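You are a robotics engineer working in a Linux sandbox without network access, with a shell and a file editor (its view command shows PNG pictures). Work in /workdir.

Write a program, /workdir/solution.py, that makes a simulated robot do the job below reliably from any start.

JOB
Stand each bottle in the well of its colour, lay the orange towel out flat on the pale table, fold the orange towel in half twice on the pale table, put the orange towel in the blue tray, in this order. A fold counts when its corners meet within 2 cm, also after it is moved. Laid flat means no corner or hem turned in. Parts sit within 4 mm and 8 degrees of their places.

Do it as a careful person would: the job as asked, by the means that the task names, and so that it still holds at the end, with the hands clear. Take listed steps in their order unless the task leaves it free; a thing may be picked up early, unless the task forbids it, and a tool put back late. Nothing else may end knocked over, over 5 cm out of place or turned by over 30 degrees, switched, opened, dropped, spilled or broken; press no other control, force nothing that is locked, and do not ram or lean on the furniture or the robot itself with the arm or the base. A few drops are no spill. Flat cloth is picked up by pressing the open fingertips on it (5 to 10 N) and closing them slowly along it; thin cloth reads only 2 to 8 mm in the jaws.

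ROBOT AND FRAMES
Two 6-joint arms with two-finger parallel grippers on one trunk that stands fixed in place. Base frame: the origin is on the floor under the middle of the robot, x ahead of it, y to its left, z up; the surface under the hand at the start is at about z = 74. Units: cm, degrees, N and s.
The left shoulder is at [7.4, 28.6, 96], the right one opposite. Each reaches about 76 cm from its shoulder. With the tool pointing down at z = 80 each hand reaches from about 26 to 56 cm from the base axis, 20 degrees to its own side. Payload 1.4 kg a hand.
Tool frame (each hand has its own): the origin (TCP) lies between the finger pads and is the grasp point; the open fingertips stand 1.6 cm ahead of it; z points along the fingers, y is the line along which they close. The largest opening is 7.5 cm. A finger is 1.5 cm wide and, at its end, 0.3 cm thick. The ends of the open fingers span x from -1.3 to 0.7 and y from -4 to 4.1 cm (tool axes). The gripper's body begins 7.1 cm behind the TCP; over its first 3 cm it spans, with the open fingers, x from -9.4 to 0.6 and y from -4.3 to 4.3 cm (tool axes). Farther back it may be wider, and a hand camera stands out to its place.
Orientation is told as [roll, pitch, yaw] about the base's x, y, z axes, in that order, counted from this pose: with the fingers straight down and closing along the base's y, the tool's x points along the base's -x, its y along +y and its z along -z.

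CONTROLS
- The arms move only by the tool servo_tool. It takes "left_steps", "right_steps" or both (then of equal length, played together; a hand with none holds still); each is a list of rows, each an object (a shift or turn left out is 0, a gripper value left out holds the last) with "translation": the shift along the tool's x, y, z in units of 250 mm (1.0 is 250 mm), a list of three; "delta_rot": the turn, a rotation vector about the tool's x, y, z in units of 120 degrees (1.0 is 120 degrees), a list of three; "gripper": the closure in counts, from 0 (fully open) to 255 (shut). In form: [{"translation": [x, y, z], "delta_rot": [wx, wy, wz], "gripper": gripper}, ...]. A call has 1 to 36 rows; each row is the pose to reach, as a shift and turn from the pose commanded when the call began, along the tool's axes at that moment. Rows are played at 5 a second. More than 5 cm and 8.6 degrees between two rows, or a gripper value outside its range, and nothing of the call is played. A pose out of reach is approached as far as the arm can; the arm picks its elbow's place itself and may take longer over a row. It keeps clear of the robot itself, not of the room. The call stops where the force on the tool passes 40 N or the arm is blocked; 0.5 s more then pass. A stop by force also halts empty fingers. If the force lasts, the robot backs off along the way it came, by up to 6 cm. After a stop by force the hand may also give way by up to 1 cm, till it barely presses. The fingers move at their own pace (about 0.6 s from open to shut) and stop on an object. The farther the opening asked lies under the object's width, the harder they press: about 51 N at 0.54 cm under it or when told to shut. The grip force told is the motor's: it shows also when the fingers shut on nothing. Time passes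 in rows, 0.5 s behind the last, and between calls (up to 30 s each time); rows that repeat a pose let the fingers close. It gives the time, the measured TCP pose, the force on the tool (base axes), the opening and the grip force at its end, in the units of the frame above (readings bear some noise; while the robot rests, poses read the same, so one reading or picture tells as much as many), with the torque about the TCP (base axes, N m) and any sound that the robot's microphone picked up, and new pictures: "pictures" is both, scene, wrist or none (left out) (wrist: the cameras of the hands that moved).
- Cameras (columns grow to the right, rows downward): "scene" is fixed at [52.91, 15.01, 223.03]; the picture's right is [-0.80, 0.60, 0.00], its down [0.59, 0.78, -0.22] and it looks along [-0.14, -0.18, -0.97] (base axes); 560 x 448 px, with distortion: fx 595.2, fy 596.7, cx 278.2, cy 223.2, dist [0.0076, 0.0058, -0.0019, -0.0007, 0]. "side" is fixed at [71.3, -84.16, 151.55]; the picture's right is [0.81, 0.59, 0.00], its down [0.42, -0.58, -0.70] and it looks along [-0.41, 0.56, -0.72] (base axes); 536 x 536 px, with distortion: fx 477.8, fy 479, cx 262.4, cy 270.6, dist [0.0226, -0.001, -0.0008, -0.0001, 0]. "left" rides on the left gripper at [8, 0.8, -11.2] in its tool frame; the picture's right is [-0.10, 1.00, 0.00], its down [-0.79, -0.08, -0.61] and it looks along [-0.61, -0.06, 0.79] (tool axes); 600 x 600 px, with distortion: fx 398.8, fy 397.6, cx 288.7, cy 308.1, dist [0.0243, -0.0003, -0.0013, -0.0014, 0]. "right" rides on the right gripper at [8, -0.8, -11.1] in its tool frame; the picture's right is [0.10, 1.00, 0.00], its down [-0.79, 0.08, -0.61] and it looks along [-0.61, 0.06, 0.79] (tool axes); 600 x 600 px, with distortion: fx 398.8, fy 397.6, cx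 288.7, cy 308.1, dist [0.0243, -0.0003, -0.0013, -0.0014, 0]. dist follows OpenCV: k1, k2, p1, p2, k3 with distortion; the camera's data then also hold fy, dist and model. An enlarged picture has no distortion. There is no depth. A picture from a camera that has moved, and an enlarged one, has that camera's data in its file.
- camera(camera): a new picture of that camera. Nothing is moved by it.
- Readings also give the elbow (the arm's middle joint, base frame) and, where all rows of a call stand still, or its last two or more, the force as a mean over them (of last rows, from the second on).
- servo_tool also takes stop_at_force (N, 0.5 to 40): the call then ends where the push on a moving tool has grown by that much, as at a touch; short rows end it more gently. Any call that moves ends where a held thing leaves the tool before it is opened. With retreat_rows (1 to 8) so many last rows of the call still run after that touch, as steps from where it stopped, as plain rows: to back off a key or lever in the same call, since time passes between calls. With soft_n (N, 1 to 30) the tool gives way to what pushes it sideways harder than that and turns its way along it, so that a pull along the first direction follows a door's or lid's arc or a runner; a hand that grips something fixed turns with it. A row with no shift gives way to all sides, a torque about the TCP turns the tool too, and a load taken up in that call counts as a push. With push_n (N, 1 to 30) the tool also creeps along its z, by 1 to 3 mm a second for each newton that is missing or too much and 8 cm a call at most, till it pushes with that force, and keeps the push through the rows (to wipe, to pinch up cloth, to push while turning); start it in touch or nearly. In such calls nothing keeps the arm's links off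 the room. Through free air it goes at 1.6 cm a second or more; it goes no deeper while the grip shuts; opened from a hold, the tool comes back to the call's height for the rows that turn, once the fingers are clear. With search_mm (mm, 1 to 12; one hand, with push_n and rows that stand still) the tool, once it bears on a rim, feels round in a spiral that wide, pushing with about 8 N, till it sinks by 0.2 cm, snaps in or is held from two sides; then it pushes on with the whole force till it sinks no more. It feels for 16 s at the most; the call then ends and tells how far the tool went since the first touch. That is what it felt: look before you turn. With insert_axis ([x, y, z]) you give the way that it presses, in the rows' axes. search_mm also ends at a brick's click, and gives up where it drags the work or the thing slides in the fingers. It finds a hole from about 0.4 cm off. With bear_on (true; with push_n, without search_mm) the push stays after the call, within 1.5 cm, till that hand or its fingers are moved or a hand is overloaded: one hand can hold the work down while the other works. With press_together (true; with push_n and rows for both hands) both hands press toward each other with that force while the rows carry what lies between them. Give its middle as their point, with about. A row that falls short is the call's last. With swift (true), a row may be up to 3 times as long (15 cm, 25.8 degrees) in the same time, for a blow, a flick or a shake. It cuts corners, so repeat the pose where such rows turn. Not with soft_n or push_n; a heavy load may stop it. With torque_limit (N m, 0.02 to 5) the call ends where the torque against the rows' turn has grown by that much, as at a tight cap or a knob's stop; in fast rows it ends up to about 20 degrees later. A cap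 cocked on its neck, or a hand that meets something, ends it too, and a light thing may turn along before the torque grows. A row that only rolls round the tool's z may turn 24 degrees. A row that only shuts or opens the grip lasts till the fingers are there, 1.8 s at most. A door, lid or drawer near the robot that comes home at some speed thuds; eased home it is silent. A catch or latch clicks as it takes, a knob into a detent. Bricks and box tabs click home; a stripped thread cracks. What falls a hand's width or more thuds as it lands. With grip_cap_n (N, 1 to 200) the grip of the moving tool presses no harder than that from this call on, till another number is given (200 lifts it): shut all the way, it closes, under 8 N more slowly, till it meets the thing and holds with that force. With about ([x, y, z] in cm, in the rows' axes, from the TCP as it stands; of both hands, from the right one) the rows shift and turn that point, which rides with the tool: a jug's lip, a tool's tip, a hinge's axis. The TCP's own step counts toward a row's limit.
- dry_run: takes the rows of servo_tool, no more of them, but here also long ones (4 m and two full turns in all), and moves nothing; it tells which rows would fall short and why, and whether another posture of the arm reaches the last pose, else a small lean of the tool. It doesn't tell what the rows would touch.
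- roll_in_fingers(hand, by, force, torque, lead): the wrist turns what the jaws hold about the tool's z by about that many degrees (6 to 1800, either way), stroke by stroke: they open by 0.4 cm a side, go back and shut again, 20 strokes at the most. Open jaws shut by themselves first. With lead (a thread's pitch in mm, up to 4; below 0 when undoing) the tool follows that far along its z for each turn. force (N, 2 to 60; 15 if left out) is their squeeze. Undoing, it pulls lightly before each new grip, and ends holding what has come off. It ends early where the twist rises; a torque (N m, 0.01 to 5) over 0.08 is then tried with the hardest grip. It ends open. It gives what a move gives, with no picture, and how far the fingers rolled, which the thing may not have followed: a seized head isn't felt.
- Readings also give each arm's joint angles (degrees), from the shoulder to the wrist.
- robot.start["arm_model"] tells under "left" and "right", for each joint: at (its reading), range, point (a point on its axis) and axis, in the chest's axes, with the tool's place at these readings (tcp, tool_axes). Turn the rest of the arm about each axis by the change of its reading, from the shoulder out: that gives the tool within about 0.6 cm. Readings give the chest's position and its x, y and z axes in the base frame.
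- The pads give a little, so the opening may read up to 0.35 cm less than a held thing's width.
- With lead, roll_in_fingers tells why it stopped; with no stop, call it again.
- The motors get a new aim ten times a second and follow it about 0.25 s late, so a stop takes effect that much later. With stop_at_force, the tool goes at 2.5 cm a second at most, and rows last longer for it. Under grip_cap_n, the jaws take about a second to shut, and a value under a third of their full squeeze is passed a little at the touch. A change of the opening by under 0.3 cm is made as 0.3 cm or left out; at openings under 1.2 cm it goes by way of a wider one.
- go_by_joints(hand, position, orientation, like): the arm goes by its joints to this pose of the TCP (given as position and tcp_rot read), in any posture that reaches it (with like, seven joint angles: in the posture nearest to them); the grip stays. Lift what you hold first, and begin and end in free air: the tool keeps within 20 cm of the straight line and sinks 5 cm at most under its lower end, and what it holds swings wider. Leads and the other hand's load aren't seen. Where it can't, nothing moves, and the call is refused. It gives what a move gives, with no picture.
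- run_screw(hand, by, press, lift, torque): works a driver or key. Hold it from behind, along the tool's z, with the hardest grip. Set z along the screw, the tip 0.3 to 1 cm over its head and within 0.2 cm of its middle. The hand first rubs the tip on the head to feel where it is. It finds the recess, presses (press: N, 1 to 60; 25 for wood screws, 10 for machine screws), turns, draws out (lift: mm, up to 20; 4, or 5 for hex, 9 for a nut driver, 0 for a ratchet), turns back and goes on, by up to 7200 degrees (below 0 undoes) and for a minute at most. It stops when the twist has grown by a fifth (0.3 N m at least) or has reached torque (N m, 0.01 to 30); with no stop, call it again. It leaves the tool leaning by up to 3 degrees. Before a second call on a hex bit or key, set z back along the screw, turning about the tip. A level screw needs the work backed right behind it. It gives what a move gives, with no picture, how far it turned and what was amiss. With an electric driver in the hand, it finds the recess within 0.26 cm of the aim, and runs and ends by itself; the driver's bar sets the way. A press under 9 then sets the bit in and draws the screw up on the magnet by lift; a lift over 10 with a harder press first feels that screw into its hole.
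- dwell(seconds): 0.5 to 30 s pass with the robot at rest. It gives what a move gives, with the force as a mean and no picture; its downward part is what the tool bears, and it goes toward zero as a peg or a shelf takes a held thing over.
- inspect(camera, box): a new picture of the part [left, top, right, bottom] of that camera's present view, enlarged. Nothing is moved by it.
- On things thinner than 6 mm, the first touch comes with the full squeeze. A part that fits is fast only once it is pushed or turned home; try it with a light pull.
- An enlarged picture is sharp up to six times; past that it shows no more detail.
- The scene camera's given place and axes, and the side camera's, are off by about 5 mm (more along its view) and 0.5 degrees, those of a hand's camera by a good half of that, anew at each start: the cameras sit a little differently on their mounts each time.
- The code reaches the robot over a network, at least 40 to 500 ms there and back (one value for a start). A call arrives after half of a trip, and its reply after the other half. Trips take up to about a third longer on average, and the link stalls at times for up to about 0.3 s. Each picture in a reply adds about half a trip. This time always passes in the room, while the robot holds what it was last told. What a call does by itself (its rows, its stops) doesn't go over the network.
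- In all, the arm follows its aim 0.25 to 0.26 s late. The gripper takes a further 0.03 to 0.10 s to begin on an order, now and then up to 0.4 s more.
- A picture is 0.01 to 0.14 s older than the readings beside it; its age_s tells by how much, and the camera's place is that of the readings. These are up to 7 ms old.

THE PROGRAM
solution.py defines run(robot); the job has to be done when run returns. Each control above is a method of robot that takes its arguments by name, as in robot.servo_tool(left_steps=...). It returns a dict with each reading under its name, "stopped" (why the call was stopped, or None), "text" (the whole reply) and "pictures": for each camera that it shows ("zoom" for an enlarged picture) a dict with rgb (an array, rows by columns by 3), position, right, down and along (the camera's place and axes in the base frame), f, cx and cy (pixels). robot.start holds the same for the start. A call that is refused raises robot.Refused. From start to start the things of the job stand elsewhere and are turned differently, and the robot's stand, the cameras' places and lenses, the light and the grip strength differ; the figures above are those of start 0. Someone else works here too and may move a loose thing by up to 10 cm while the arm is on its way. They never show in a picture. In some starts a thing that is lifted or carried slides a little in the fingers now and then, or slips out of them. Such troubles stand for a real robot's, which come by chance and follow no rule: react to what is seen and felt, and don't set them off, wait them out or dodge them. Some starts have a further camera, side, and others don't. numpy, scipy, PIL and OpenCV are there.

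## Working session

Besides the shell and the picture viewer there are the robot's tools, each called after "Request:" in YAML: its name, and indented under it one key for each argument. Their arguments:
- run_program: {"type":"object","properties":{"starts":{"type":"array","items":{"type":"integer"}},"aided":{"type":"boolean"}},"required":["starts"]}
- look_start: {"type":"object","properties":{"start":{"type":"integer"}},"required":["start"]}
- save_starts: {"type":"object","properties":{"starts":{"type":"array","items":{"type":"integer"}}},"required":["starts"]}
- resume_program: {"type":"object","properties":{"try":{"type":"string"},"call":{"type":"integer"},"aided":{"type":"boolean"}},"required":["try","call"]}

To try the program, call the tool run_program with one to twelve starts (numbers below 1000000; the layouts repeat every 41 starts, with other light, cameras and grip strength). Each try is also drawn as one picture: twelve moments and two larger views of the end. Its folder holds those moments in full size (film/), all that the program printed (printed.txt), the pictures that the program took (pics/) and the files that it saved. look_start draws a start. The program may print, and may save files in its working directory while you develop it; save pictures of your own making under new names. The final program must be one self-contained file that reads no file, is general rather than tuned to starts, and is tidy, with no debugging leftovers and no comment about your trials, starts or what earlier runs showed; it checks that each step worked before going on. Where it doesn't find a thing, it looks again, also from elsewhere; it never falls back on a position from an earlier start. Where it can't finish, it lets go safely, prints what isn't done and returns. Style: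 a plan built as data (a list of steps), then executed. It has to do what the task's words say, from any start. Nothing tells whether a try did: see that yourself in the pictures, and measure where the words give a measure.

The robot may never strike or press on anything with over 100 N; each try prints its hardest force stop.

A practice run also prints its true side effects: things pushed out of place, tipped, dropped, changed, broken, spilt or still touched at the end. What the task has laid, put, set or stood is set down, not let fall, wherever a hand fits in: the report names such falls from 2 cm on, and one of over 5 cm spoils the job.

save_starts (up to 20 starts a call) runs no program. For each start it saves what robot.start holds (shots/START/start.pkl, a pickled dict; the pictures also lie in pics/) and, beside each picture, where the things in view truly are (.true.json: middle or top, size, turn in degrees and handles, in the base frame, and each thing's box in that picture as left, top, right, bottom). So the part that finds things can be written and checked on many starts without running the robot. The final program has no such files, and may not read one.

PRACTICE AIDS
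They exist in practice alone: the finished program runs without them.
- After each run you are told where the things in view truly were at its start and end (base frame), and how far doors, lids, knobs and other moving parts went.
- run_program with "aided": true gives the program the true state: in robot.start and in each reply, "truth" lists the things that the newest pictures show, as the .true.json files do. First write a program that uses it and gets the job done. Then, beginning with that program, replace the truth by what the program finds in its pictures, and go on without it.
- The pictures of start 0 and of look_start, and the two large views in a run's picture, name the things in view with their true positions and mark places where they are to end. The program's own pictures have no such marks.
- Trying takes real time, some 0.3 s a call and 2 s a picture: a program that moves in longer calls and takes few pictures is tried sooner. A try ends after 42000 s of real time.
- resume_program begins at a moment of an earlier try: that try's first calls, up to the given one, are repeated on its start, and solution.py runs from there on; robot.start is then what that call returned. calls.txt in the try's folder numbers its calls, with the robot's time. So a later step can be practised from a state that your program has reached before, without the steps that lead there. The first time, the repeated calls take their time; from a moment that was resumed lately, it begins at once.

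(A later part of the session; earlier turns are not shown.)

Request:
run_program:
  starts: [59,83,84,85,86,87,88,89,91,92,93,94]
  aided: true

```text
start 59: the program ran to its end; ended at 1506 s after 777 calls; force stops 0; side effects: tb blue on the floor; picture: runs/089_start59/film.png
truly, at the start (base frame, cm): white bottle holder middle [35.8, 23.0, 76.3], turned 87.0 degrees; green treatment bottle middle [19.3, 13.7, 75.4], turned 92.0 degrees; blue treatment bottle middle [22.1, 35.2, 75.4], turned 6.0 degrees; yellow treatment bottle middle [27.0, 4.9, 78.9], turned -140.0 degrees; purple treatment bottle middle [26.7, 24.6, 78.9], turned 30.0 degrees; red treatment bottle middle [28.4, 10.5, 78.9], turned 60.0 degrees; orange towel middle [40.0, -17.4, 76.2], its own corners [[49.5, -16.5, 74.3], [41.9, -6.8, 74.3], [33.6, -4.4, 74.3], [30.3, -27.2, 74.4]], 31% lying open; pale table top [50.0, -34.2, 74.0], turned 90.0 degrees; towel tray top [40.9, -53.8, 74.4], turned -99.0 degrees; small project board middle [32.7, 17.7, 74.4], turned -88.0 degrees; blue tray middle [40.9, -53.8, 75.7], turned -99.0 degrees
truly, at the end (base frame, cm): white bottle holder middle [36.1, 23.3, 76.3], turned 88.0 degrees; green treatment bottle middle [35.9, 13.7, 79.4], turned -36.0 degrees; blue treatment bottle middle [59.0, 31.6, 1.4], turned -150.0 degrees; yellow treatment bottle middle [36.1, 23.3, 79.4], turned -167.0 degrees; purple treatment bottle middle [36.3, 27.9, 79.4], turned 44.0 degrees; red treatment bottle middle [36.2, 32.9, 79.4], turned -83.0 degrees; orange towel middle [40.0, -17.4, 76.2], its own corners [[49.5, -16.5, 74.3], [41.9, -6.8, 74.3], [33.6, -4.4, 74.3], [30.3, -27.2, 74.4]], 31% lying open; pale table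 top [50.0, -34.2, 74.0], turned 90.0 degrees; towel tray top [40.9, -53.8, 74.4], turned -99.0 degrees; small project board middle [33.2, 18.0, 74.4], turned -86.0 degrees
tle down
stand each bottle in its well: there is no place to put the blue bottle down
stand each bottle in its well: there is no place to put the blue bottle down
stand each bottle in its well: the blue bottle cannot be made out
stand each bottle in its well: there is no place to put the blue bottle down
stand each bottle in its well: there is no place to put the blue bottle down
stand each bottle in its well: there is no place to put the blue bottle down
stand each bottle in its well: the red bottle lies where no hand can take it
stand each bottle in its well: there is no place to put the blue bottle down
stand each bottle in its well: there is no place to put the blue bottle down
stand each bottle in its well: there is no place to put the blue bottle down
stand each bottle in its well: the red bottle lies where no hand can take it
stand each bottle in its well: there is no place to put the blue bottle down
stand each bottle in its well: there is no place to put the blue bottle down
stand each bottle in its well: there is no place to put the blue bottle down
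stand each bottle in its well: the blue bottle cannot be made out
stand each bottle in its well: there is no place to put the blue bottle down
stand each bottle in its well: there is no place to put the blue bottle down
stand each bottle in its well: there is no place to put the blue bottle down
stand each bottle in its well: stopped in row 6 (left hand): the held thing left the tool; the commanded pose is now the measured one
stand each bottle in its well: the green bottle lies where no hand can take it
stand each bottle in its well: the red bottle lies where no hand can take it
stand each bottle in its well: the red bottle is not where it was
stand each bottle in its well: the blue bottle is not in sight
stand each bottle in its well: the blue bottle is not in sight
stand each bottle in its well: stopped in row 4 (left hand): the held thing left the tool; the commanded pose is now the measured one
stand each bottle in its well: the blue bottle is not in sight
stand each bottle in its well: the blue bottle is not in sight
stand each bottle in its well: the blue bottle is not in sight
stand each bottle in its well: the blue bottle is not in sight
stand each bottle in its well: the blue bottle is not in sight
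stand each bottle in its well: the blue bottle is not in sight
stand each bottle in its well: the blue bottle is not in sight
stand each bottle in its well: the blue bottle is not in sight
capped

start 83: the program ran to its end; ended at 619 s after 321 calls; force stops 0; side effects: none; picture: runs/089_start83/film.png
truly, at the start (base frame, cm): white bottle holder middle [42.2, 18.8, 76.3], turned 99.0 degrees; green treatment bottle middle [22.5, 14.3, 75.4], turned -95.0 degrees; blue treatment bottle middle [33.1, 31.7, 78.9], turned -95.0 degrees; yellow treatment bottle middle [32.4, 14.5, 78.9], turned 77.0 degrees; purple treatment bottle middle [23.4, 23.0, 75.4], turned -79.0 degrees; red treatment bottle middle [32.7, 26.5, 78.9], turned -95.0 degrees; orange towel middle [45.4, -12.2, 76.6], its own corners [[54.3, -11.2, 74.3], [49.4, -0.2, 74.3], [42.5, 0.2, 75.2], [36.4, -21.6, 74.3]], 23% lying open; pale table top [55.0, -29.2, 74.0], turned 90.0 degrees; towel tray top [41.8, -51.8, 74.4], turned -81.0 degrees; small project board middle [37.7, 20.8, 74.4], turned -95.0 degrees; blue tray middle [41.8, -51.8, 75.7], turned -81.0 degrees
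truly, at the end (base frame, cm): white bottle holder middle [42.3, 18.8, 76.3], turned 99.0 degrees; green treatment bottle middle [43.8, 9.5, 79.4], turned -141.0 degrees; blue treatment bottle middle [42.9, 14.1, 79.4], turned -86.0 degrees; yellow treatment bottle middle [42.3, 18.8, 79.4], turned 101.0 degrees; purple treatment bottle middle [41.7, 23.6, 79.4], turned 10.0 degrees; red treatment bottle middle [41.0, 28.3, 79.4], turned -90.0 degrees; orange towel middle [40.8, -49.8, 75.6], its own corners [[54.3, -42.1, 75.2], [25.5, -47.3, 75.3], [25.5, -46.6, 74.7], [53.9, -41.7, 74.7]], 29% lying open; pale table top [55.0, -29.2, 74.0], turned 90.0 degrees; towel tray top [41.1, -52.4, 74.4], turned -82.0 degrees; blue tray middle [41.1, -52.4, 75.7], turned -82.0 degrees; small project board middle [37.7, 20.8, 74.4], turned -95.0 degrees
The job is done.

start 84: the program ran to its end; ended at 533 s after 316 calls; force stops 0; side effects: none; picture: runs/089_start84/film.png
truly, at the start (base frame, cm): white bottle holder middle [46.1, 17.3, 76.3], turned -96.0 degrees; green treatment bottle middle [37.7, 18.7, 78.9], turned -87.0 degrees; blue treatment bottle middle [24.8, 32.8, 75.4], turned -86.0 degrees; yellow treatment bottle middle [38.3, 9.1, 78.9], turned 84.0 degrees; purple treatment bottle middle [25.3, 23.3, 75.4], turned -92.0 degrees; red treatment bottle middle [44.6, 33.3, 78.9], turned -111.0 degrees; orange towel middle [39.8, -19.7, 76.1], its own corners [[49.2, -21.7, 74.3], [44.4, -11.1, 74.3], [38.6, -7.0, 76.5], [25.6, -27.2, 74.5]], 30% lying open; pale table top [55.0, -29.2, 74.0], turned 90.0 degrees; towel tray top [39.4, -49.1, 74.4], turned -108.0 degrees; small project board middle [39.7, 21.2,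 74.4], turned -86.0 degrees; blue tray middle [39.4, -49.1, 75.7], turned -108.0 degrees
truly, at the end (base frame, cm): white bottle holder middle [46.1, 17.3, 76.3], turned -96.0 degrees; green treatment bottle middle [47.1, 26.7, 79.4], turned -65.0 degrees; blue treatment bottle middle [46.6, 21.9, 79.4], turned 158.0 degrees; yellow treatment bottle middle [46.2, 17.2, 79.4], turned 106.0 degrees; purple treatment bottle middle [45.6, 12.5, 79.4], turned 174.0 degrees; red treatment bottle middle [45.2, 7.7, 79.4], turned -134.0 degrees; orange towel middle [40.0, -46.5, 75.6], its own corners [[54.9, -46.5, 75.3], [27.0, -37.8, 75.2], [27.9, -38.6, 74.7], [55.6, -45.4, 74.7]], 27% lying open; pale table top [55.0, -29.2, 74.0], turned 90.0 degrees; towel tray top [39.1, -49.1, 74.4], turned -109.0 degrees; blue tray middle [39.1, -49.1, 75.7], turned -109.0 degrees; small project board middle [39.7, 21.2, 74.4], turned -86.0 degrees
stand each bottle in its well: the red bottle cannot be made out
The job is done.

start 85: the program ran to its end; ended at 1361 s after 644 calls; force stops 1, the hardest at 48 N; side effects: none; picture: runs/089_start85/film.png
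truly, at the start (base frame, cm): white bottle holder middle [40.6, 24.0, 76.3], turned -78.0 degrees; green treatment bottle middle [36.4, 7.2, 78.9], turned 128.0 degrees; blue treatment bottle middle [28.3, 33.6, 75.4], turned -8.0 degrees; yellow treatment bottle middle [28.9, 14.8, 78.9], turned 100.0 degrees; purple treatment bottle middle [42.7, 7.7, 78.9], turned 132.0 degrees; red treatment bottle middle [30.5, 21.4, 78.9], turned -98.0 degrees; orange towel middle [38.9, -24.3, 76.2], its own corners [[48.3, -25.7, 74.3], [42.6, -15.4, 74.3], [36.8, -11.0, 74.3], [25.9, -32.5, 74.5]], 29% lying open; pale table top [55.0, -34.3, 74.0], turned 90.0 degrees; towel tray top [47.6, -54.4, 74.4], turned -116.0 degrees; small project board middle [35.2, 15.5, 74.4], turned -98.0 degrees; blue tray middle [47.6, -54.4, 75.7], turned -116.0 degrees
truly, at the end (base frame, cm): white bottle holder middle [41.2, 24.6, 76.3], turned -73.0 degrees; green treatment bottle middle [38.4, 33.7, 79.4], turned 177.0 degrees; blue treatment bottle middle [39.7, 29.0, 79.4], turned -88.0 degrees; yellow treatment bottle middle [41.1, 24.4, 79.4], turned 134.0 degrees; purple treatment bottle middle [42.5, 19.9, 79.4], turned -104.0 degrees; red treatment bottle middle [43.9, 15.3, 79.4], turned -94.0 degrees; orange towel middle [45.0, -7.7, 74.4], its own corners [[23.7, 8.2, 74.3], [22.5, -20.9, 75.7], [67.2, -22.7, 74.3], [67.2, 6.9, 74.3]], 98% lying open; pale table top [55.0, -34.3, 74.0], turned 90.0 degrees; towel tray top [47.6, -54.4, 74.4], turned -116.0 degrees; small project board middle [36.7, 15.7, 74.4], turned -92.0 degrees; blue tray middle [47.6, -54.4, 75.7], turned -116.0 degrees
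lay the towel out flat: stopped in row 4 (left hand): the held thing left the tool; the commanded pose is now the measured one
lay the towel out flat: the hanging towel's end is out of reach
lay the towel out flat: no tip of the towel is in reach
lay the towel out flat: a pinch missed the cloth, or a layer of it
capped

start 86: the program ran to its end; ended at 584 s after 321 calls; force stops 0; side effects: none; picture: runs/089_start86/film.png
truly, at the start (base frame, cm): white bottle holder middle [44.4, 22.1, 76.3], turned -88.0 degrees; green treatment bottle middle [30.7, 33.8, 78.9], turned -176.0 degrees; blue treatment bottle middle [37.3, 33.7, 78.9], turned 178.0 degrees; yellow treatment bottle middle [25.8, 12.1, 75.4], turned -90.0 degrees; purple treatment bottle middle [25.0, 21.0, 75.4], turned -89.0 degrees; red treatment bottle middle [38.7, 18.8, 78.9], turned 2.0 degrees; orange towel middle [48.8, -18.5, 76.2], its own corners [[57.8, -18.0, 74.3], [49.9, -8.6, 74.3], [44.1, -5.4, 75.5], [37.6, -28.9, 74.5]], 30% lying open; pale table top [55.0, -29.2, 74.0], turned 90.0 degrees; towel tray top [39.5, -53.4, 74.4], turned -112.0 degrees; small project board middle [39.4, 22.0, 74.4], turned -88.0 degrees; blue tray middle [39.5, -53.4, 75.7], turned -112.0 degrees
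truly, at the end (base frame, cm): white bottle holder middle [44.4, 22.1, 76.3], turned -88.0 degrees; green treatment bottle middle [44.2, 31.5, 79.4], turned -177.0 degrees; blue treatment bottle middle [44.2, 26.9, 79.4], turned 164.0 degrees; yellow treatment bottle middle [44.3, 22.0, 79.4], turned 105.0 degrees; purple treatment bottle middle [44.4, 17.4, 79.4], turned 151.0 degrees; red treatment bottle middle [44.5, 12.3, 79.4], turned 33.0 degrees; orange towel middle [39.9, -50.3, 75.7], its own corners [[55.2, -51.5, 75.3], [28.5, -40.5, 76.6], [30.2, -40.8, 74.7], [55.6, -50.9, 74.7]], 27% lying open; pale table top [55.0, -29.2, 74.0], turned 90.0 degrees; towel tray top [38.4, -52.8, 74.4], turned -114.0 degrees; blue tray middle [38.4, -52.8, 75.7], turned -114.0 degrees; small project board middle [39.4, 21.9, 74.4], turned -88.0 degrees
The job is done.

start 87: the program ran to its end; ended at 901 s after 420 calls; force stops 0; side effects: none; picture: runs/089_start87/film.png
truly, at the start (base frame, cm): white bottle holder middle [46.7, 17.2, 76.3], turned 84.0 degrees; green treatment bottle middle [37.3, 15.7, 78.9], turned -4.0 degrees; blue treatment bottle middle [29.0, 34.2, 78.9], turned 99.0 degrees; yellow treatment bottle middle [23.8, 18.9, 75.4], turned 87.0 degrees; purple treatment bottle middle [32.3, 5.8, 75.4], turned 1.0 degrees; red treatment bottle middle [22.9, 27.0, 75.4], turned -88.0 degrees; orange towel middle [43.9, -14.3, 76.3], its own corners [[53.4, -16.0, 74.3], [47.9, -5.3, 74.3], [41.7, -1.4, 74.3], [32.6, -25.2, 74.4]], 29% lying open; pale table top [55.0, -29.2, 74.0], turned 90.0 degrees; towel tray top [40.8, -42.1, 74.4], turned -84.0 degrees; small project board middle [38.1, 22.9, 74.4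], turned -89.0 degrees; blue tray middle [40.8, -42.1, 75.7], turned -84.0 degrees
truly, at the end (base frame, cm): white bottle holder middle [46.7, 17.2, 76.3], turned 84.0 degrees; green treatment bottle middle [45.5, 7.6, 79.4], turned -25.0 degrees; blue treatment bottle middle [46.1, 12.4, 79.4], turned 46.0 degrees; yellow treatment bottle middle [46.8, 17.1, 79.4], turned 54.0 degrees; purple treatment bottle middle [47.2, 22.1, 79.4], turned -67.0 degrees; red treatment bottle middle [48.0, 26.7, 79.4], turned 38.0 degrees; orange towel middle [40.0, -39.0, 75.6], its own corners [[54.3, -32.6, 74.7], [25.3, -35.1, 75.1], [25.7, -34.4, 75.3], [54.5, -32.6, 75.2]], 27% lying open; pale table top [55.0, -29.2, 74.0], turned 90.0 degrees; towel tray top [40.1, -41.7, 74.4], turned -86.0 degrees; blue tray middle [40.1, -41.7, 75.7], turned -86.0 degrees; small project board middle [38.2, 22.9, 74.4], turned -89.0 degrees
stand each bottle in its well: out of reach
The job is done.

start 88: the program ran to its end; ended at 515 s after 323 calls; force stops 0; side effects: none; picture: runs/089_start88/film.png
truly, at the start (base frame, cm): white bottle holder middle [46.3, 24.2, 76.3], turned 96.0 degrees; green treatment bottle middle [36.6, 36.8, 78.9], turned 87.0 degrees; blue treatment bottle middle [36.1, 49.4, 75.5], turned 172.0 degrees; yellow treatment bottle middle [35.8, 21.3, 78.9], turned -87.0 degrees; purple treatment bottle middle [44.2, 42.6, 78.9], turned 178.0 degrees; red treatment bottle middle [37.2, 43.8, 78.9], turned -112.0 degrees; orange towel middle [46.3, -8.6, 76.3], its own corners [[55.5, -7.9, 74.3], [47.2, 1.2, 74.3], [38.4, 1.6, 78.1], [38.9, -21.4, 74.4]], 27% lying open; pale table top [55.0, -19.2, 74.0],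 turned 90.0 degrees; towel tray top [45.7, -39.9, 74.4], turned -110.0 degrees; small project board middle [40.7, 32.0, 74.4], turned -87.0 degrees; blue tray middle [45.7, -39.9, 75.7], turned -110.0 degrees
truly, at the end (base frame, cm): white bottle holder middle [46.3, 24.2, 76.3], turned 96.0 degrees; green treatment bottle middle [47.2, 14.7, 79.4], turned 67.0 degrees; blue treatment bottle middle [46.9, 19.4, 79.4], turned -129.0 degrees; yellow treatment bottle middle [46.2, 24.3, 79.4], turned -84.0 degrees; purple treatment bottle middle [45.7, 29.0, 79.4], turned 125.0 degrees; red treatment bottle middle [45.2, 33.8, 79.4], turned -118.0 degrees; orange towel middle [46.7, -37.2, 75.5], its own corners [[62.1, -36.5, 75.2], [34.3, -26.9, 75.0], [35.2, -27.8, 74.7], [62.6, -36.9, 74.7]], 29% lying open; pale table top [55.0, -19.2, 74.0], turned 90.0 degrees; towel tray top [45.5, -39.5, 74.4], turned -111.0 degrees; blue tray middle [45.5, -39.5, 75.7], turned -111.0 degrees; small project board middle [40.7, 32.0, 74.4], turned -87.0 degrees; folded teal t-shirt middle [37.9, -81.9, 76.9], turned -89.0 degrees; folded teal t-shirt middle [39.6, -81.4, 74.9], turned -91.0 degrees
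stand each bottle in its well: no grip takes the green bottle to its well
lay the towel out flat: the towel's corners are out of reach
The job is done.

start 89: the program ran to its end; ended at 628 s after 341 calls; force stops 0; side effects: none; picture: runs/089_start89/film.png
truly, at the start (base frame, cm): white bottle holder middle [42.7, 35.0, 76.3], turned -106.0 degrees; green treatment bottle middle [45.7, 15.0, 78.9], turned -13.0 degrees; blue treatment bottle middle [23.2, 35.1, 75.4], turned -89.0 degrees; yellow treatment bottle middle [23.2, 19.0, 75.4], turned 93.0 degrees; purple treatment bottle middle [34.3, 10.3, 78.9], turned -41.0 degrees; red treatment bottle middle [32.0, 28.0, 78.9], turned -87.0 degrees; orange towel middle [42.6, -12.8, 76.1], its own corners [[52.1, -14.5, 74.3], [46.8, -3.8, 74.3], [40.5, 0.1, 76.6], [30.2, -21.7, 74.5]], 30% lying open; pale table top [55.0, -29.2, 74.0], turned 90.0 degrees; towel tray top [38.4, -48.6, 74.4], turned -89.0 degrees; small project board middle [37.8, 23.1, 74.4], turned -87.0 degrees; blue tray middle [38.4, -48.6, 75.7], turned -89.0 degrees
truly, at the end (base frame, cm): white bottle holder middle [42.7, 35.0, 76.3], turned -106.0 degrees; green treatment bottle middle [45.2, 44.3, 79.4], turned 29.0 degrees; blue treatment bottle middle [44.2, 39.5, 79.4], turned -91.0 degrees; yellow treatment bottle middle [42.9, 35.0, 79.4], turned 28.0 degrees; purple treatment bottle middle [41.5, 30.2, 79.4], turned -13.0 degrees; red treatment bottle middle [40.2, 25.8, 79.4], turned -89.0 degrees; orange towel middle [37.7, -45.4, 75.6], its own corners [[52.2, -41.4, 75.0], [23.7, -40.9, 74.7], [22.8, -40.2, 75.2], [51.6, -40.2, 75.2]], 28% lying open; pale table top [55.0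, -29.2, 74.0], turned 90.0 degrees; towel tray top [38.0, -48.2, 74.4], turned -90.0 degrees; blue tray middle [38.0, -48.2, 75.7], turned -90.0 degrees; small project board middle [37.8, 23.1, 74.4], turned -87.0 degrees
The job is done.

start 91: the program ran to its end; ended at 472 s after 274 calls; force stops 0; side effects: none; picture: runs/089_start91/film.png
truly, at the start (base frame, cm): white bottle holder middle [39.9, 16.7, 76.3], turned -88.0 degrees; green treatment bottle middle [29.6, 11.1, 78.9], turned -88.0 degrees; blue treatment bottle middle [25.7, 20.1, 78.9], turned -21.0 degrees; yellow treatment bottle middle [30.8, 3.9, 78.9], turned 156.0 degrees; purple treatment bottle middle [31.0, 19.9, 78.9], turned 99.0 degrees; red treatment bottle middle [20.6, 8.6, 75.4], turned 91.0 degrees; orange towel middle [32.2, -23.2, 76.2], its own corners [[41.1, -23.7, 74.3], [34.7, -13.2, 74.3], [26.4, -10.9, 77.2], [22.1, -33.0, 74.3]], 29% lying open; pale table top [50.0, -34.3, 74.0], turned 90.0 degrees; towel tray top [37.1, -58.0, 74.4], turned -65.0 degrees; small project board middle [34.9, 16.5, 74.4], turned -88.0 degrees; blue tray middle [37.1, -58.0, 75.7], turned -65.0 degrees
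truly, at the end (base frame, cm): white bottle holder middle [39.9, 16.7, 76.3], turned -88.0 degrees; green treatment bottle middle [39.7, 26.2, 79.4], turned -55.0 degrees; blue treatment bottle middle [39.9, 21.6, 79.4], turned -4.0 degrees; yellow treatment bottle middle [40.0, 16.6, 79.4], turned -127.0 degrees; purple treatment bottle middle [40.0, 11.7, 79.4], turned 101.0 degrees; red treatment bottle middle [40.2, 7.0, 79.4], turned -44.0 degrees; orange towel middle [35.9, -55.6, 75.7], its own corners [[20.8, -55.6, 74.7], [48.1, -45.3, 74.7], [47.1, -45.0, 75.7], [20.3, -56.1, 75.5]], 28% lying open; pale table top [50.0, -34.3, 74.0], turned 90.0 degrees; towel tray top [36.8, -57.4, 74.4], turned -67.0 degrees; small project board middle [34.9, 16.5, 74.4], turned -88.0 degrees; blue tray middle [36.8, -57.4, 75.7], turned -67.0 degrees
The job is done.

start 92: the program ran to its end; ended at 561 s after 305 calls; force stops 1, the hardest at 45 N; side effects: none; picture: runs/089_start92/film.png
truly, at the start (base frame, cm): white bottle holder middle [45.3, 24.2, 76.3], turned -90.0 degrees; green treatment bottle middle [37.9, 16.4, 78.9], turned -61.0 degrees; blue treatment bottle middle [33.8, 27.0, 78.9], turned -10.0 degrees; yellow treatment bottle middle [26.3, 10.6, 75.5], turned 97.0 degrees; purple treatment bottle middle [26.3, 31.7, 75.4], turned -89.0 degrees; red treatment bottle middle [39.5, 25.5, 78.9], turned -164.0 degrees; orange towel middle [37.0, -18.4, 76.3], its own corners [[46.6, -17.7, 74.3], [39.5, -7.4, 74.3], [29.9, -6.1, 77.4], [27.7, -29.0, 74.5]], 30% lying open; pale table top [55.0, -29.2, 74.0], turned 90.0 degrees; towel tray top [44.0, -53.8, 74.4], turned -79.0 degrees; small project board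 middle [40.3, 24.2, 74.4], turned -90.0 degrees
truly, at the end (base frame, cm): white bottle holder middle [45.3, 24.2, 76.3], turned -90.0 degrees; green treatment bottle middle [45.5, 33.7, 79.4], turned -45.0 degrees; blue treatment bottle middle [45.2, 28.9, 79.4], turned 5.0 degrees; yellow treatment bottle middle [45.2, 24.2, 79.4], turned 46.0 degrees; purple treatment bottle middle [45.3, 19.4, 79.4], turned 91.0 degrees; red treatment bottle middle [45.2, 14.4, 79.4], turned -150.0 degrees; orange towel middle [42.7, -50.6, 75.6], its own corners [[56.2, -44.0, 75.3], [27.8, -49.0, 74.7], [29.1, -49.3, 74.7], [56.6, -43.5, 74.7]], 27% lying open; pale table top [55.0, -29.2, 74.0], turned 90.0 degrees; towel tray top [43.1, -53.6, 74.4], turned -81.0 degrees; blue tray middle [43.1, -53.6, 75.7], turned -81.0 degrees; small project board middle [40.3, 24.2, 74.4], turned -90.0 degrees
stand each bottle in its well: no grip takes the blue bottle to its well
The job is done.

start 93: the program ran to its end; ended at 447 s after 251 calls; force stops 0; side effects: none; picture: runs/089_start93/film.png
truly, at the start (base frame, cm): white bottle holder middle [42.6, 19.4, 76.3], turned -87.0 degrees; green treatment bottle middle [28.9, 15.6, 78.9], turned -141.0 degrees; blue treatment bottle middle [31.6, 30.8, 78.9], turned 25.0 degrees; yellow treatment bottle middle [32.7, 8.4, 78.9], turned -87.0 degrees; purple treatment bottle middle [36.7, 17.8, 78.9], turned 15.0 degrees; red treatment bottle middle [30.2, 23.9, 78.9], turned 21.0 degrees; orange towel middle [38.7, -17.5, 76.5], its own corners [[47.2, -16.7, 74.3], [39.1, -7.1, 74.3], [38.0, -8.1, 76.3], [30.3, -28.1, 74.3]], 23% lying open; pale table top [55.0, -29.2, 74.0], turned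 90.0 degrees; towel tray top [48.2, -51.1, 74.4], turned -78.0 degrees; small project board middle [37.6, 19.1, 74.4], turned -87.0 degrees; blue tray middle [48.2, -51.1, 75.7], turned -78.0 degrees
truly, at the end (base frame, cm): white bottle holder middle [42.6, 19.3, 76.3], turned -87.0 degrees; green treatment bottle middle [42.1, 28.7, 79.4], turned -106.0 degrees; blue treatment bottle middle [42.4, 24.1, 79.4], turned 15.0 degrees; yellow treatment bottle middle [42.6, 19.1, 79.4], turned -38.0 degrees; purple treatment bottle middle [42.8, 14.6, 79.4], turned 65.0 degrees; red treatment bottle middle [43.2, 9.7, 79.4], turned -3.0 degrees; orange towel middle [47.2, -48.3, 75.7], its own corners [[59.3, -40.0, 75.2], [31.2, -46.5, 75.6], [32.7, -46.8, 74.7], [60.7, -40.4, 74.7]], 27% lying open; pale table top [55.0, -29.2, 74.0], turned 90.0 degrees; towel tray top [47.1, -51.2, 74.4], turned -80.0 degrees; small project board middle [37.6, 19.1, 74.4], turned -87.0 degrees; blue tray middle [47.1, -51.2, 75.7], turned -80.0 degrees
The job is done.

start 94: the program ran to its end; ended at 1404 s after 589 calls; force stops 0; side effects: none; picture: runs/089_start94/film.png
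truly, at the start (base frame, cm): white bottle holder middle [44.7, 19.0, 76.3], turned -92.0 degrees; green treatment bottle middle [34.0, 14.2, 78.9], turned -92.0 degrees; blue treatment bottle middle [35.8, 36.8, 75.4], turned -174.0 degrees; yellow treatment bottle middle [33.8, 9.0, 78.9], turned -92.0 degrees; purple treatment bottle middle [34.2, 19.4, 78.9], turned -92.0 degrees; red treatment bottle middle [25.9, 32.1, 75.4], turned -93.0 degrees; orange towel middle [43.6, -19.0, 76.2], its own corners [[52.9, -18.7, 74.3], [46.9, -7.7, 74.3], [40.5, -5.7, 74.7], [32.1, -26.5, 74.5]], 29% lying open; pale table top [55.0, -29.2, 74.0], turned 90.0 degrees; towel tray top [37.3, -43.7, 74.4], turned -111.0 degrees; small project board middle [39.7, 19.2, 74.4], turned -92.0 degrees; blue tray middle [37.3, -43.7, 75.7], turned -111.0 degrees
truly, at the end (base frame, cm): white bottle holder middle [44.8, 19.0, 76.3], turned -93.0 degrees; green treatment bottle middle [45.2, 28.5, 79.4], turned -64.0 degrees; blue treatment bottle middle [45.0, 23.6, 79.4], turned 167.0 degrees; yellow treatment bottle middle [44.9, 19.1, 79.4], turned 25.0 degrees; purple treatment bottle middle [44.6, 14.0, 79.4], turned -93.0 degrees; red treatment bottle middle [44.2, 9.3, 79.4], turned 147.0 degrees; orange towel middle [37.2, -40.7, 75.5], its own corners [[26.4, -30.6, 74.8], [53.3, -42.0, 74.7], [53.1, -40.8, 75.0], [26.5, -29.0, 75.6]], 30% lying open; pale table top [55.0, -29.2, 74.0], turned 90.0 degrees; towel tray top [36.9, -43.1, 74.4], turned -113.0 degrees; blue tray middle [36.9, -43.1, 75.7], turned -113.0 degrees; small project board middle [39.8, 19.2, 74.4], turned -92.0 degrees
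lay the towel out flat: a pinch missed the cloth, or a layer of it
The job is done.
```

```bash
cd /workdir; python3 dev/t1.py 089; python3 dev/u1.py 089
```

```text
089_start59 b !the red bottle does not go into !there is no place to put the red !there is no place to put the red !there is no place to put the red b b b !the red bottle is not where it w b !the green bottle is not where it b b !the blue bottle does not go into !there is no place to put the blu !there is no place to put the blu !there is no place to put the blu b !the blue bottle cannot be made o !there is no place to put the blu !there is no place to put the blu !there is no place to put the blu b !the red bottle lies where no han !there is no place to put the blu !there is no place to put the blu !there is no place to put the blu b !the red bottle lies where no han !there is no place to put the blu !there is no place to put the blu !there is no place to put the blu b !the blue bottle cannot be made o !there is no place to put the blu !there is no place to put the blu !there is no place to put the blu b !stopped in row 6 (left hand): th b !the green bottle lies where no h b !the red bottle lies where no han b !the red bottle is not where it w b !the blue bottle is not in sight b !the blue bott END 1505 

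089_start83 b b b b b b FLAT@290[184] L52 S26 shake FLAT@404[224] draw_ F1@453[242] gap0.45 F2@493[260] gap1.47 FETCH@529[278] PUT@556[290] BACK@594[309] END 618 

089_start84 b b b !the red bottle cannot be made ou b b b FLAT@223[170] L52 S26 shake FLAT@329[210] draw_ F1@373[228] gap0.85 F2@408[246] gap0.85 FETCH@442[264] slide FETCH@459[273] PUT@482[285] BACK@514[304] END 533 

089_start85 b b b b b FLAT@183[136] L51 !stopped in row 4 (left hand): th FLAT@249[161] !the hanging towel's end is out o FLAT@304[187] L31 L49 !no tip of the towel is in reach FLAT@446[245] L50 S26 shake FLAT@552[286] draw_ F1@594[304] RESURVEY gap0.69 F2@632[324] gap1.87 FLAT@666[343] L36 L46 S22 shake FLAT@829[409] L51 S25 shake FLAT@930[448] draw_ F1@974[466] gap1.2 F2@1012[485] gap1.75 FLAT@1042[503] L34 L47 S24 shake FLAT@1233[580] draw_ F1@1277[598] slide FLAT@1294[607] !a pinch missed the cloth, or a l RESURVEY F1@1326[626] slide F1@1344[635] slide FLAT@1360[644] END 1360 

089_start86 b b b b b b FLAT@276[184] L51 S26 shake FLAT@383[224] draw_ F1@430[242] gap0.74 F2@467[260] gap1.18 FETCH@501[278] PUT@525[290] BACK@560[309] END 583 

089_start87 b b b !out of reach b b b ROOM@350[193] FLAT@376[206] L49 S26 shake FLAT@490[247] draw_ F1@539[265] gap1.99 FLAT@577[283] L48 S21 shake FLAT@685[323] draw_ F1@735[341] gap0.98 F2@774[359] gap0.98 FETCH@813[377] PUT@838[389] BACK@876[408] END 899 

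089_start88 b b b b b b b !no grip takes the green bottle t ROOM@193[158] FLAT@210[170] L48 S26 shake FLAT@311[211] !the towel's corners are out of r FLAT@316[216] slide FLAT@334[225] draw_ F1@376[243] gap0.51 F2@410[261] gap1.04 FETCH@441[279] PUT@463[291] BACK@496[311] END 515 

089_start89 b b b b b FLAT@235[167] L51 S26 shake FLAT@344[208] draw_ FLAT@390[226] shake FLAT@431[244] draw_ F1@477[262] gap1.59 F2@514[280] gap1.59 FETCH@547[298] PUT@572[310] BACK@606[329] END 628 

089_start91 b b b b b FLAT@168[136] L47 S26 shake FLAT@279[177] draw_ F1@323[195] gap0.98 F2@359[213] gap1.26 FETCH@391[231] PUT@415[243] BACK@448[262] END 471 

089_start92 b b b b b b !no grip takes the blue bottle to FLAT@239[165] L53 S27 shake FLAT@356[207] draw_ F1@404[225] gap0.61 F2@443[244] gap1.56 FETCH@476[262] PUT@500[274] BACK@537[293] END 560 

089_start93 b b b b b FLAT@147[114] L50 S24 shake FLAT@256[154] draw_ F1@300[172] gap1.24 F2@336[190] gap1.52 FETCH@368[208] PUT@391[220] BACK@424[239] END 446 

089_start94 b b b b b b b ROOM@355[201] FLAT@377[213] L44 !a pinch missed the cloth, or a l FLAT@482[251] L50 S26 shake FLAT@597[291] draw_ F1@649[309] gap1.61 F2@695[327] gap2.39 FLAT@734[345] L32 L49 S22 shake FLAT@933[413] L50 S21 shake FLAT@1046[452] L51 S26 shake FLAT@1163[492] draw_ F1@1216[510] gap1.73 F2@1264[528] gap1.73 FETCH@1307[546] PUT@1335[558] BACK@1376[577] END 1402 

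089/83 [] 290 [ 47.6 -12.3] lean 0.21 0. drag 0.6 -0.72 jaw [1.3, 0.96] 
        L[-0.7  0.1][ 0.0  0.0] 0.7 R[-0.5  0.2][ 0.0  0.0] 0.5  -> L[-0.8  0.1][ 0.0  0.0] 0.8 R[-0.5  0.3][ 0.0  0.0] 0.6 
089/84 [] 285 [ 49.6 -13.5] lean 0.29 0. drag 1.04 -0.7 jaw [1.62, 1.33] 
        L[-0.8  0.3][ 0.0  0.0] 0.9 R[-1.3 -0.1][ 0.0  0.0] 1.3  -> L[ 0.7  1.1][ 1.4  1.0] 1.8 R[-1.3 -0.3][ 0.0  0.0] 1.3 
089/86 [] 290 [ 48.2 -11.7] lean 0.19 0. drag 0.57 -0.68 jaw [1.48, 1.29] 
        L[-0.6 -0.2][ 0.0  0.0] 0.6 R[-0.7  0.3][ 0.0  0.0] 0.8  -> L[-0.3  1.5][-0.3  1.5] 1.5 R[-0.7 -0.2][ 0.0  0.0] 0.7 
089/87 [] 389 [ 48.8 -16.8] lean 0.28 0.12 drag 0.89 0.09 jaw [1.25, 1.43] 
        L[ 0.5 -0.6][ 0.0  0.0] 0.8 R[-0.1  0.4][-0.1  0.4] 0.4  -> L[ 0.8 -0.5][ 0.8 -0.5] 0.9 R[-0.0  0.2][-0.0  0.2] 0.2 
089/88 [] 291 [50.9 -7.9] lean 0.2 0. drag 0.88 -0.26 jaw [0.88, 1.47] 
        L[-0.2  0.1][ 0.0  0.0] 0.2 R[ 0.2 -0.4][ 0.0  0.0] 0.4  -> L[ 0.5  1.2][ 0.5  1.2] 1.3 R[ 0.3 -0.6][ 0.0  0.0] 0.7 
089/89 [] 310 [ 48.4 -10.6] lean 0.2 0.12 drag 0.38 -0.23 jaw [0.97, 0.94] 
        L[-0.1  1.0][-0.1  1.0] 1.0 R[ 0.4 -1.4][ 0.0  0.0] 1.5  -> L[ 0.6  1.0][ 0.6  1.0] 1.2 R[ 1.2 -0.8][ 0.7 -0.0] 1.4 
089/91 [] 243 [ 49.6 -16.1] lean 0.29 0.12 drag 1.19 0.22 jaw [0.98, 1.23] 
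        L[-0.8  0.5][ 0.0  0.0] 0.9 R[-0.0 -0.9][ 0.0  0.0] 0.9  -> L[-0.4  0.7][-0.4  0.7] 0.8 R[ 0.8 -0.9][ 0.0  0.0] 1.2 
089/92 [] 274 [48.5 -9.5] lean 0.11 0.03 drag 0.06 -0.32 jaw [1.36, 1.47] 
        L[-0.5  0.3][ 1.0  0.5] 1.5 R[-0.5 -0.1][ 0.0  0.0] 0.5  -> L[ 0.3  1.4][ 1.0  1.7] 2.0 R[-0.5 -0.5][ 0.0  0.0] 0.7 
089/93 [] 220 [ 48.7 -13.7] lean 0.12 0.08 drag 0.26 0.96 jaw [0.97, 1.01] 
        L[-0.0  0.5][-0.0  0.5] 0.5 R[ 0.1 -1.2][ 0.0  0.0] 1.2  -> L[ 0.6  1.5][ 1.2  0.8] 1.6 R[ 0.8 -1.3][ 0.0  0.0] 1.5 
089/94 [] 558 [ 49.3 -13.2] lean 0.19 0.01 drag 0.56 -0.23 jaw [1.29, 1.38] 
        L[ 0.0 -0.1][ 0.0  0.0] 0.1 R[ 1.1 -0.4][ 1.1 -0.4] 1.2  -> L[ 1.4  0.5][ 1.4  0.5] 1.5 R[ 1.0 -0.7][ 1.0 -0.7] 1.2 
```

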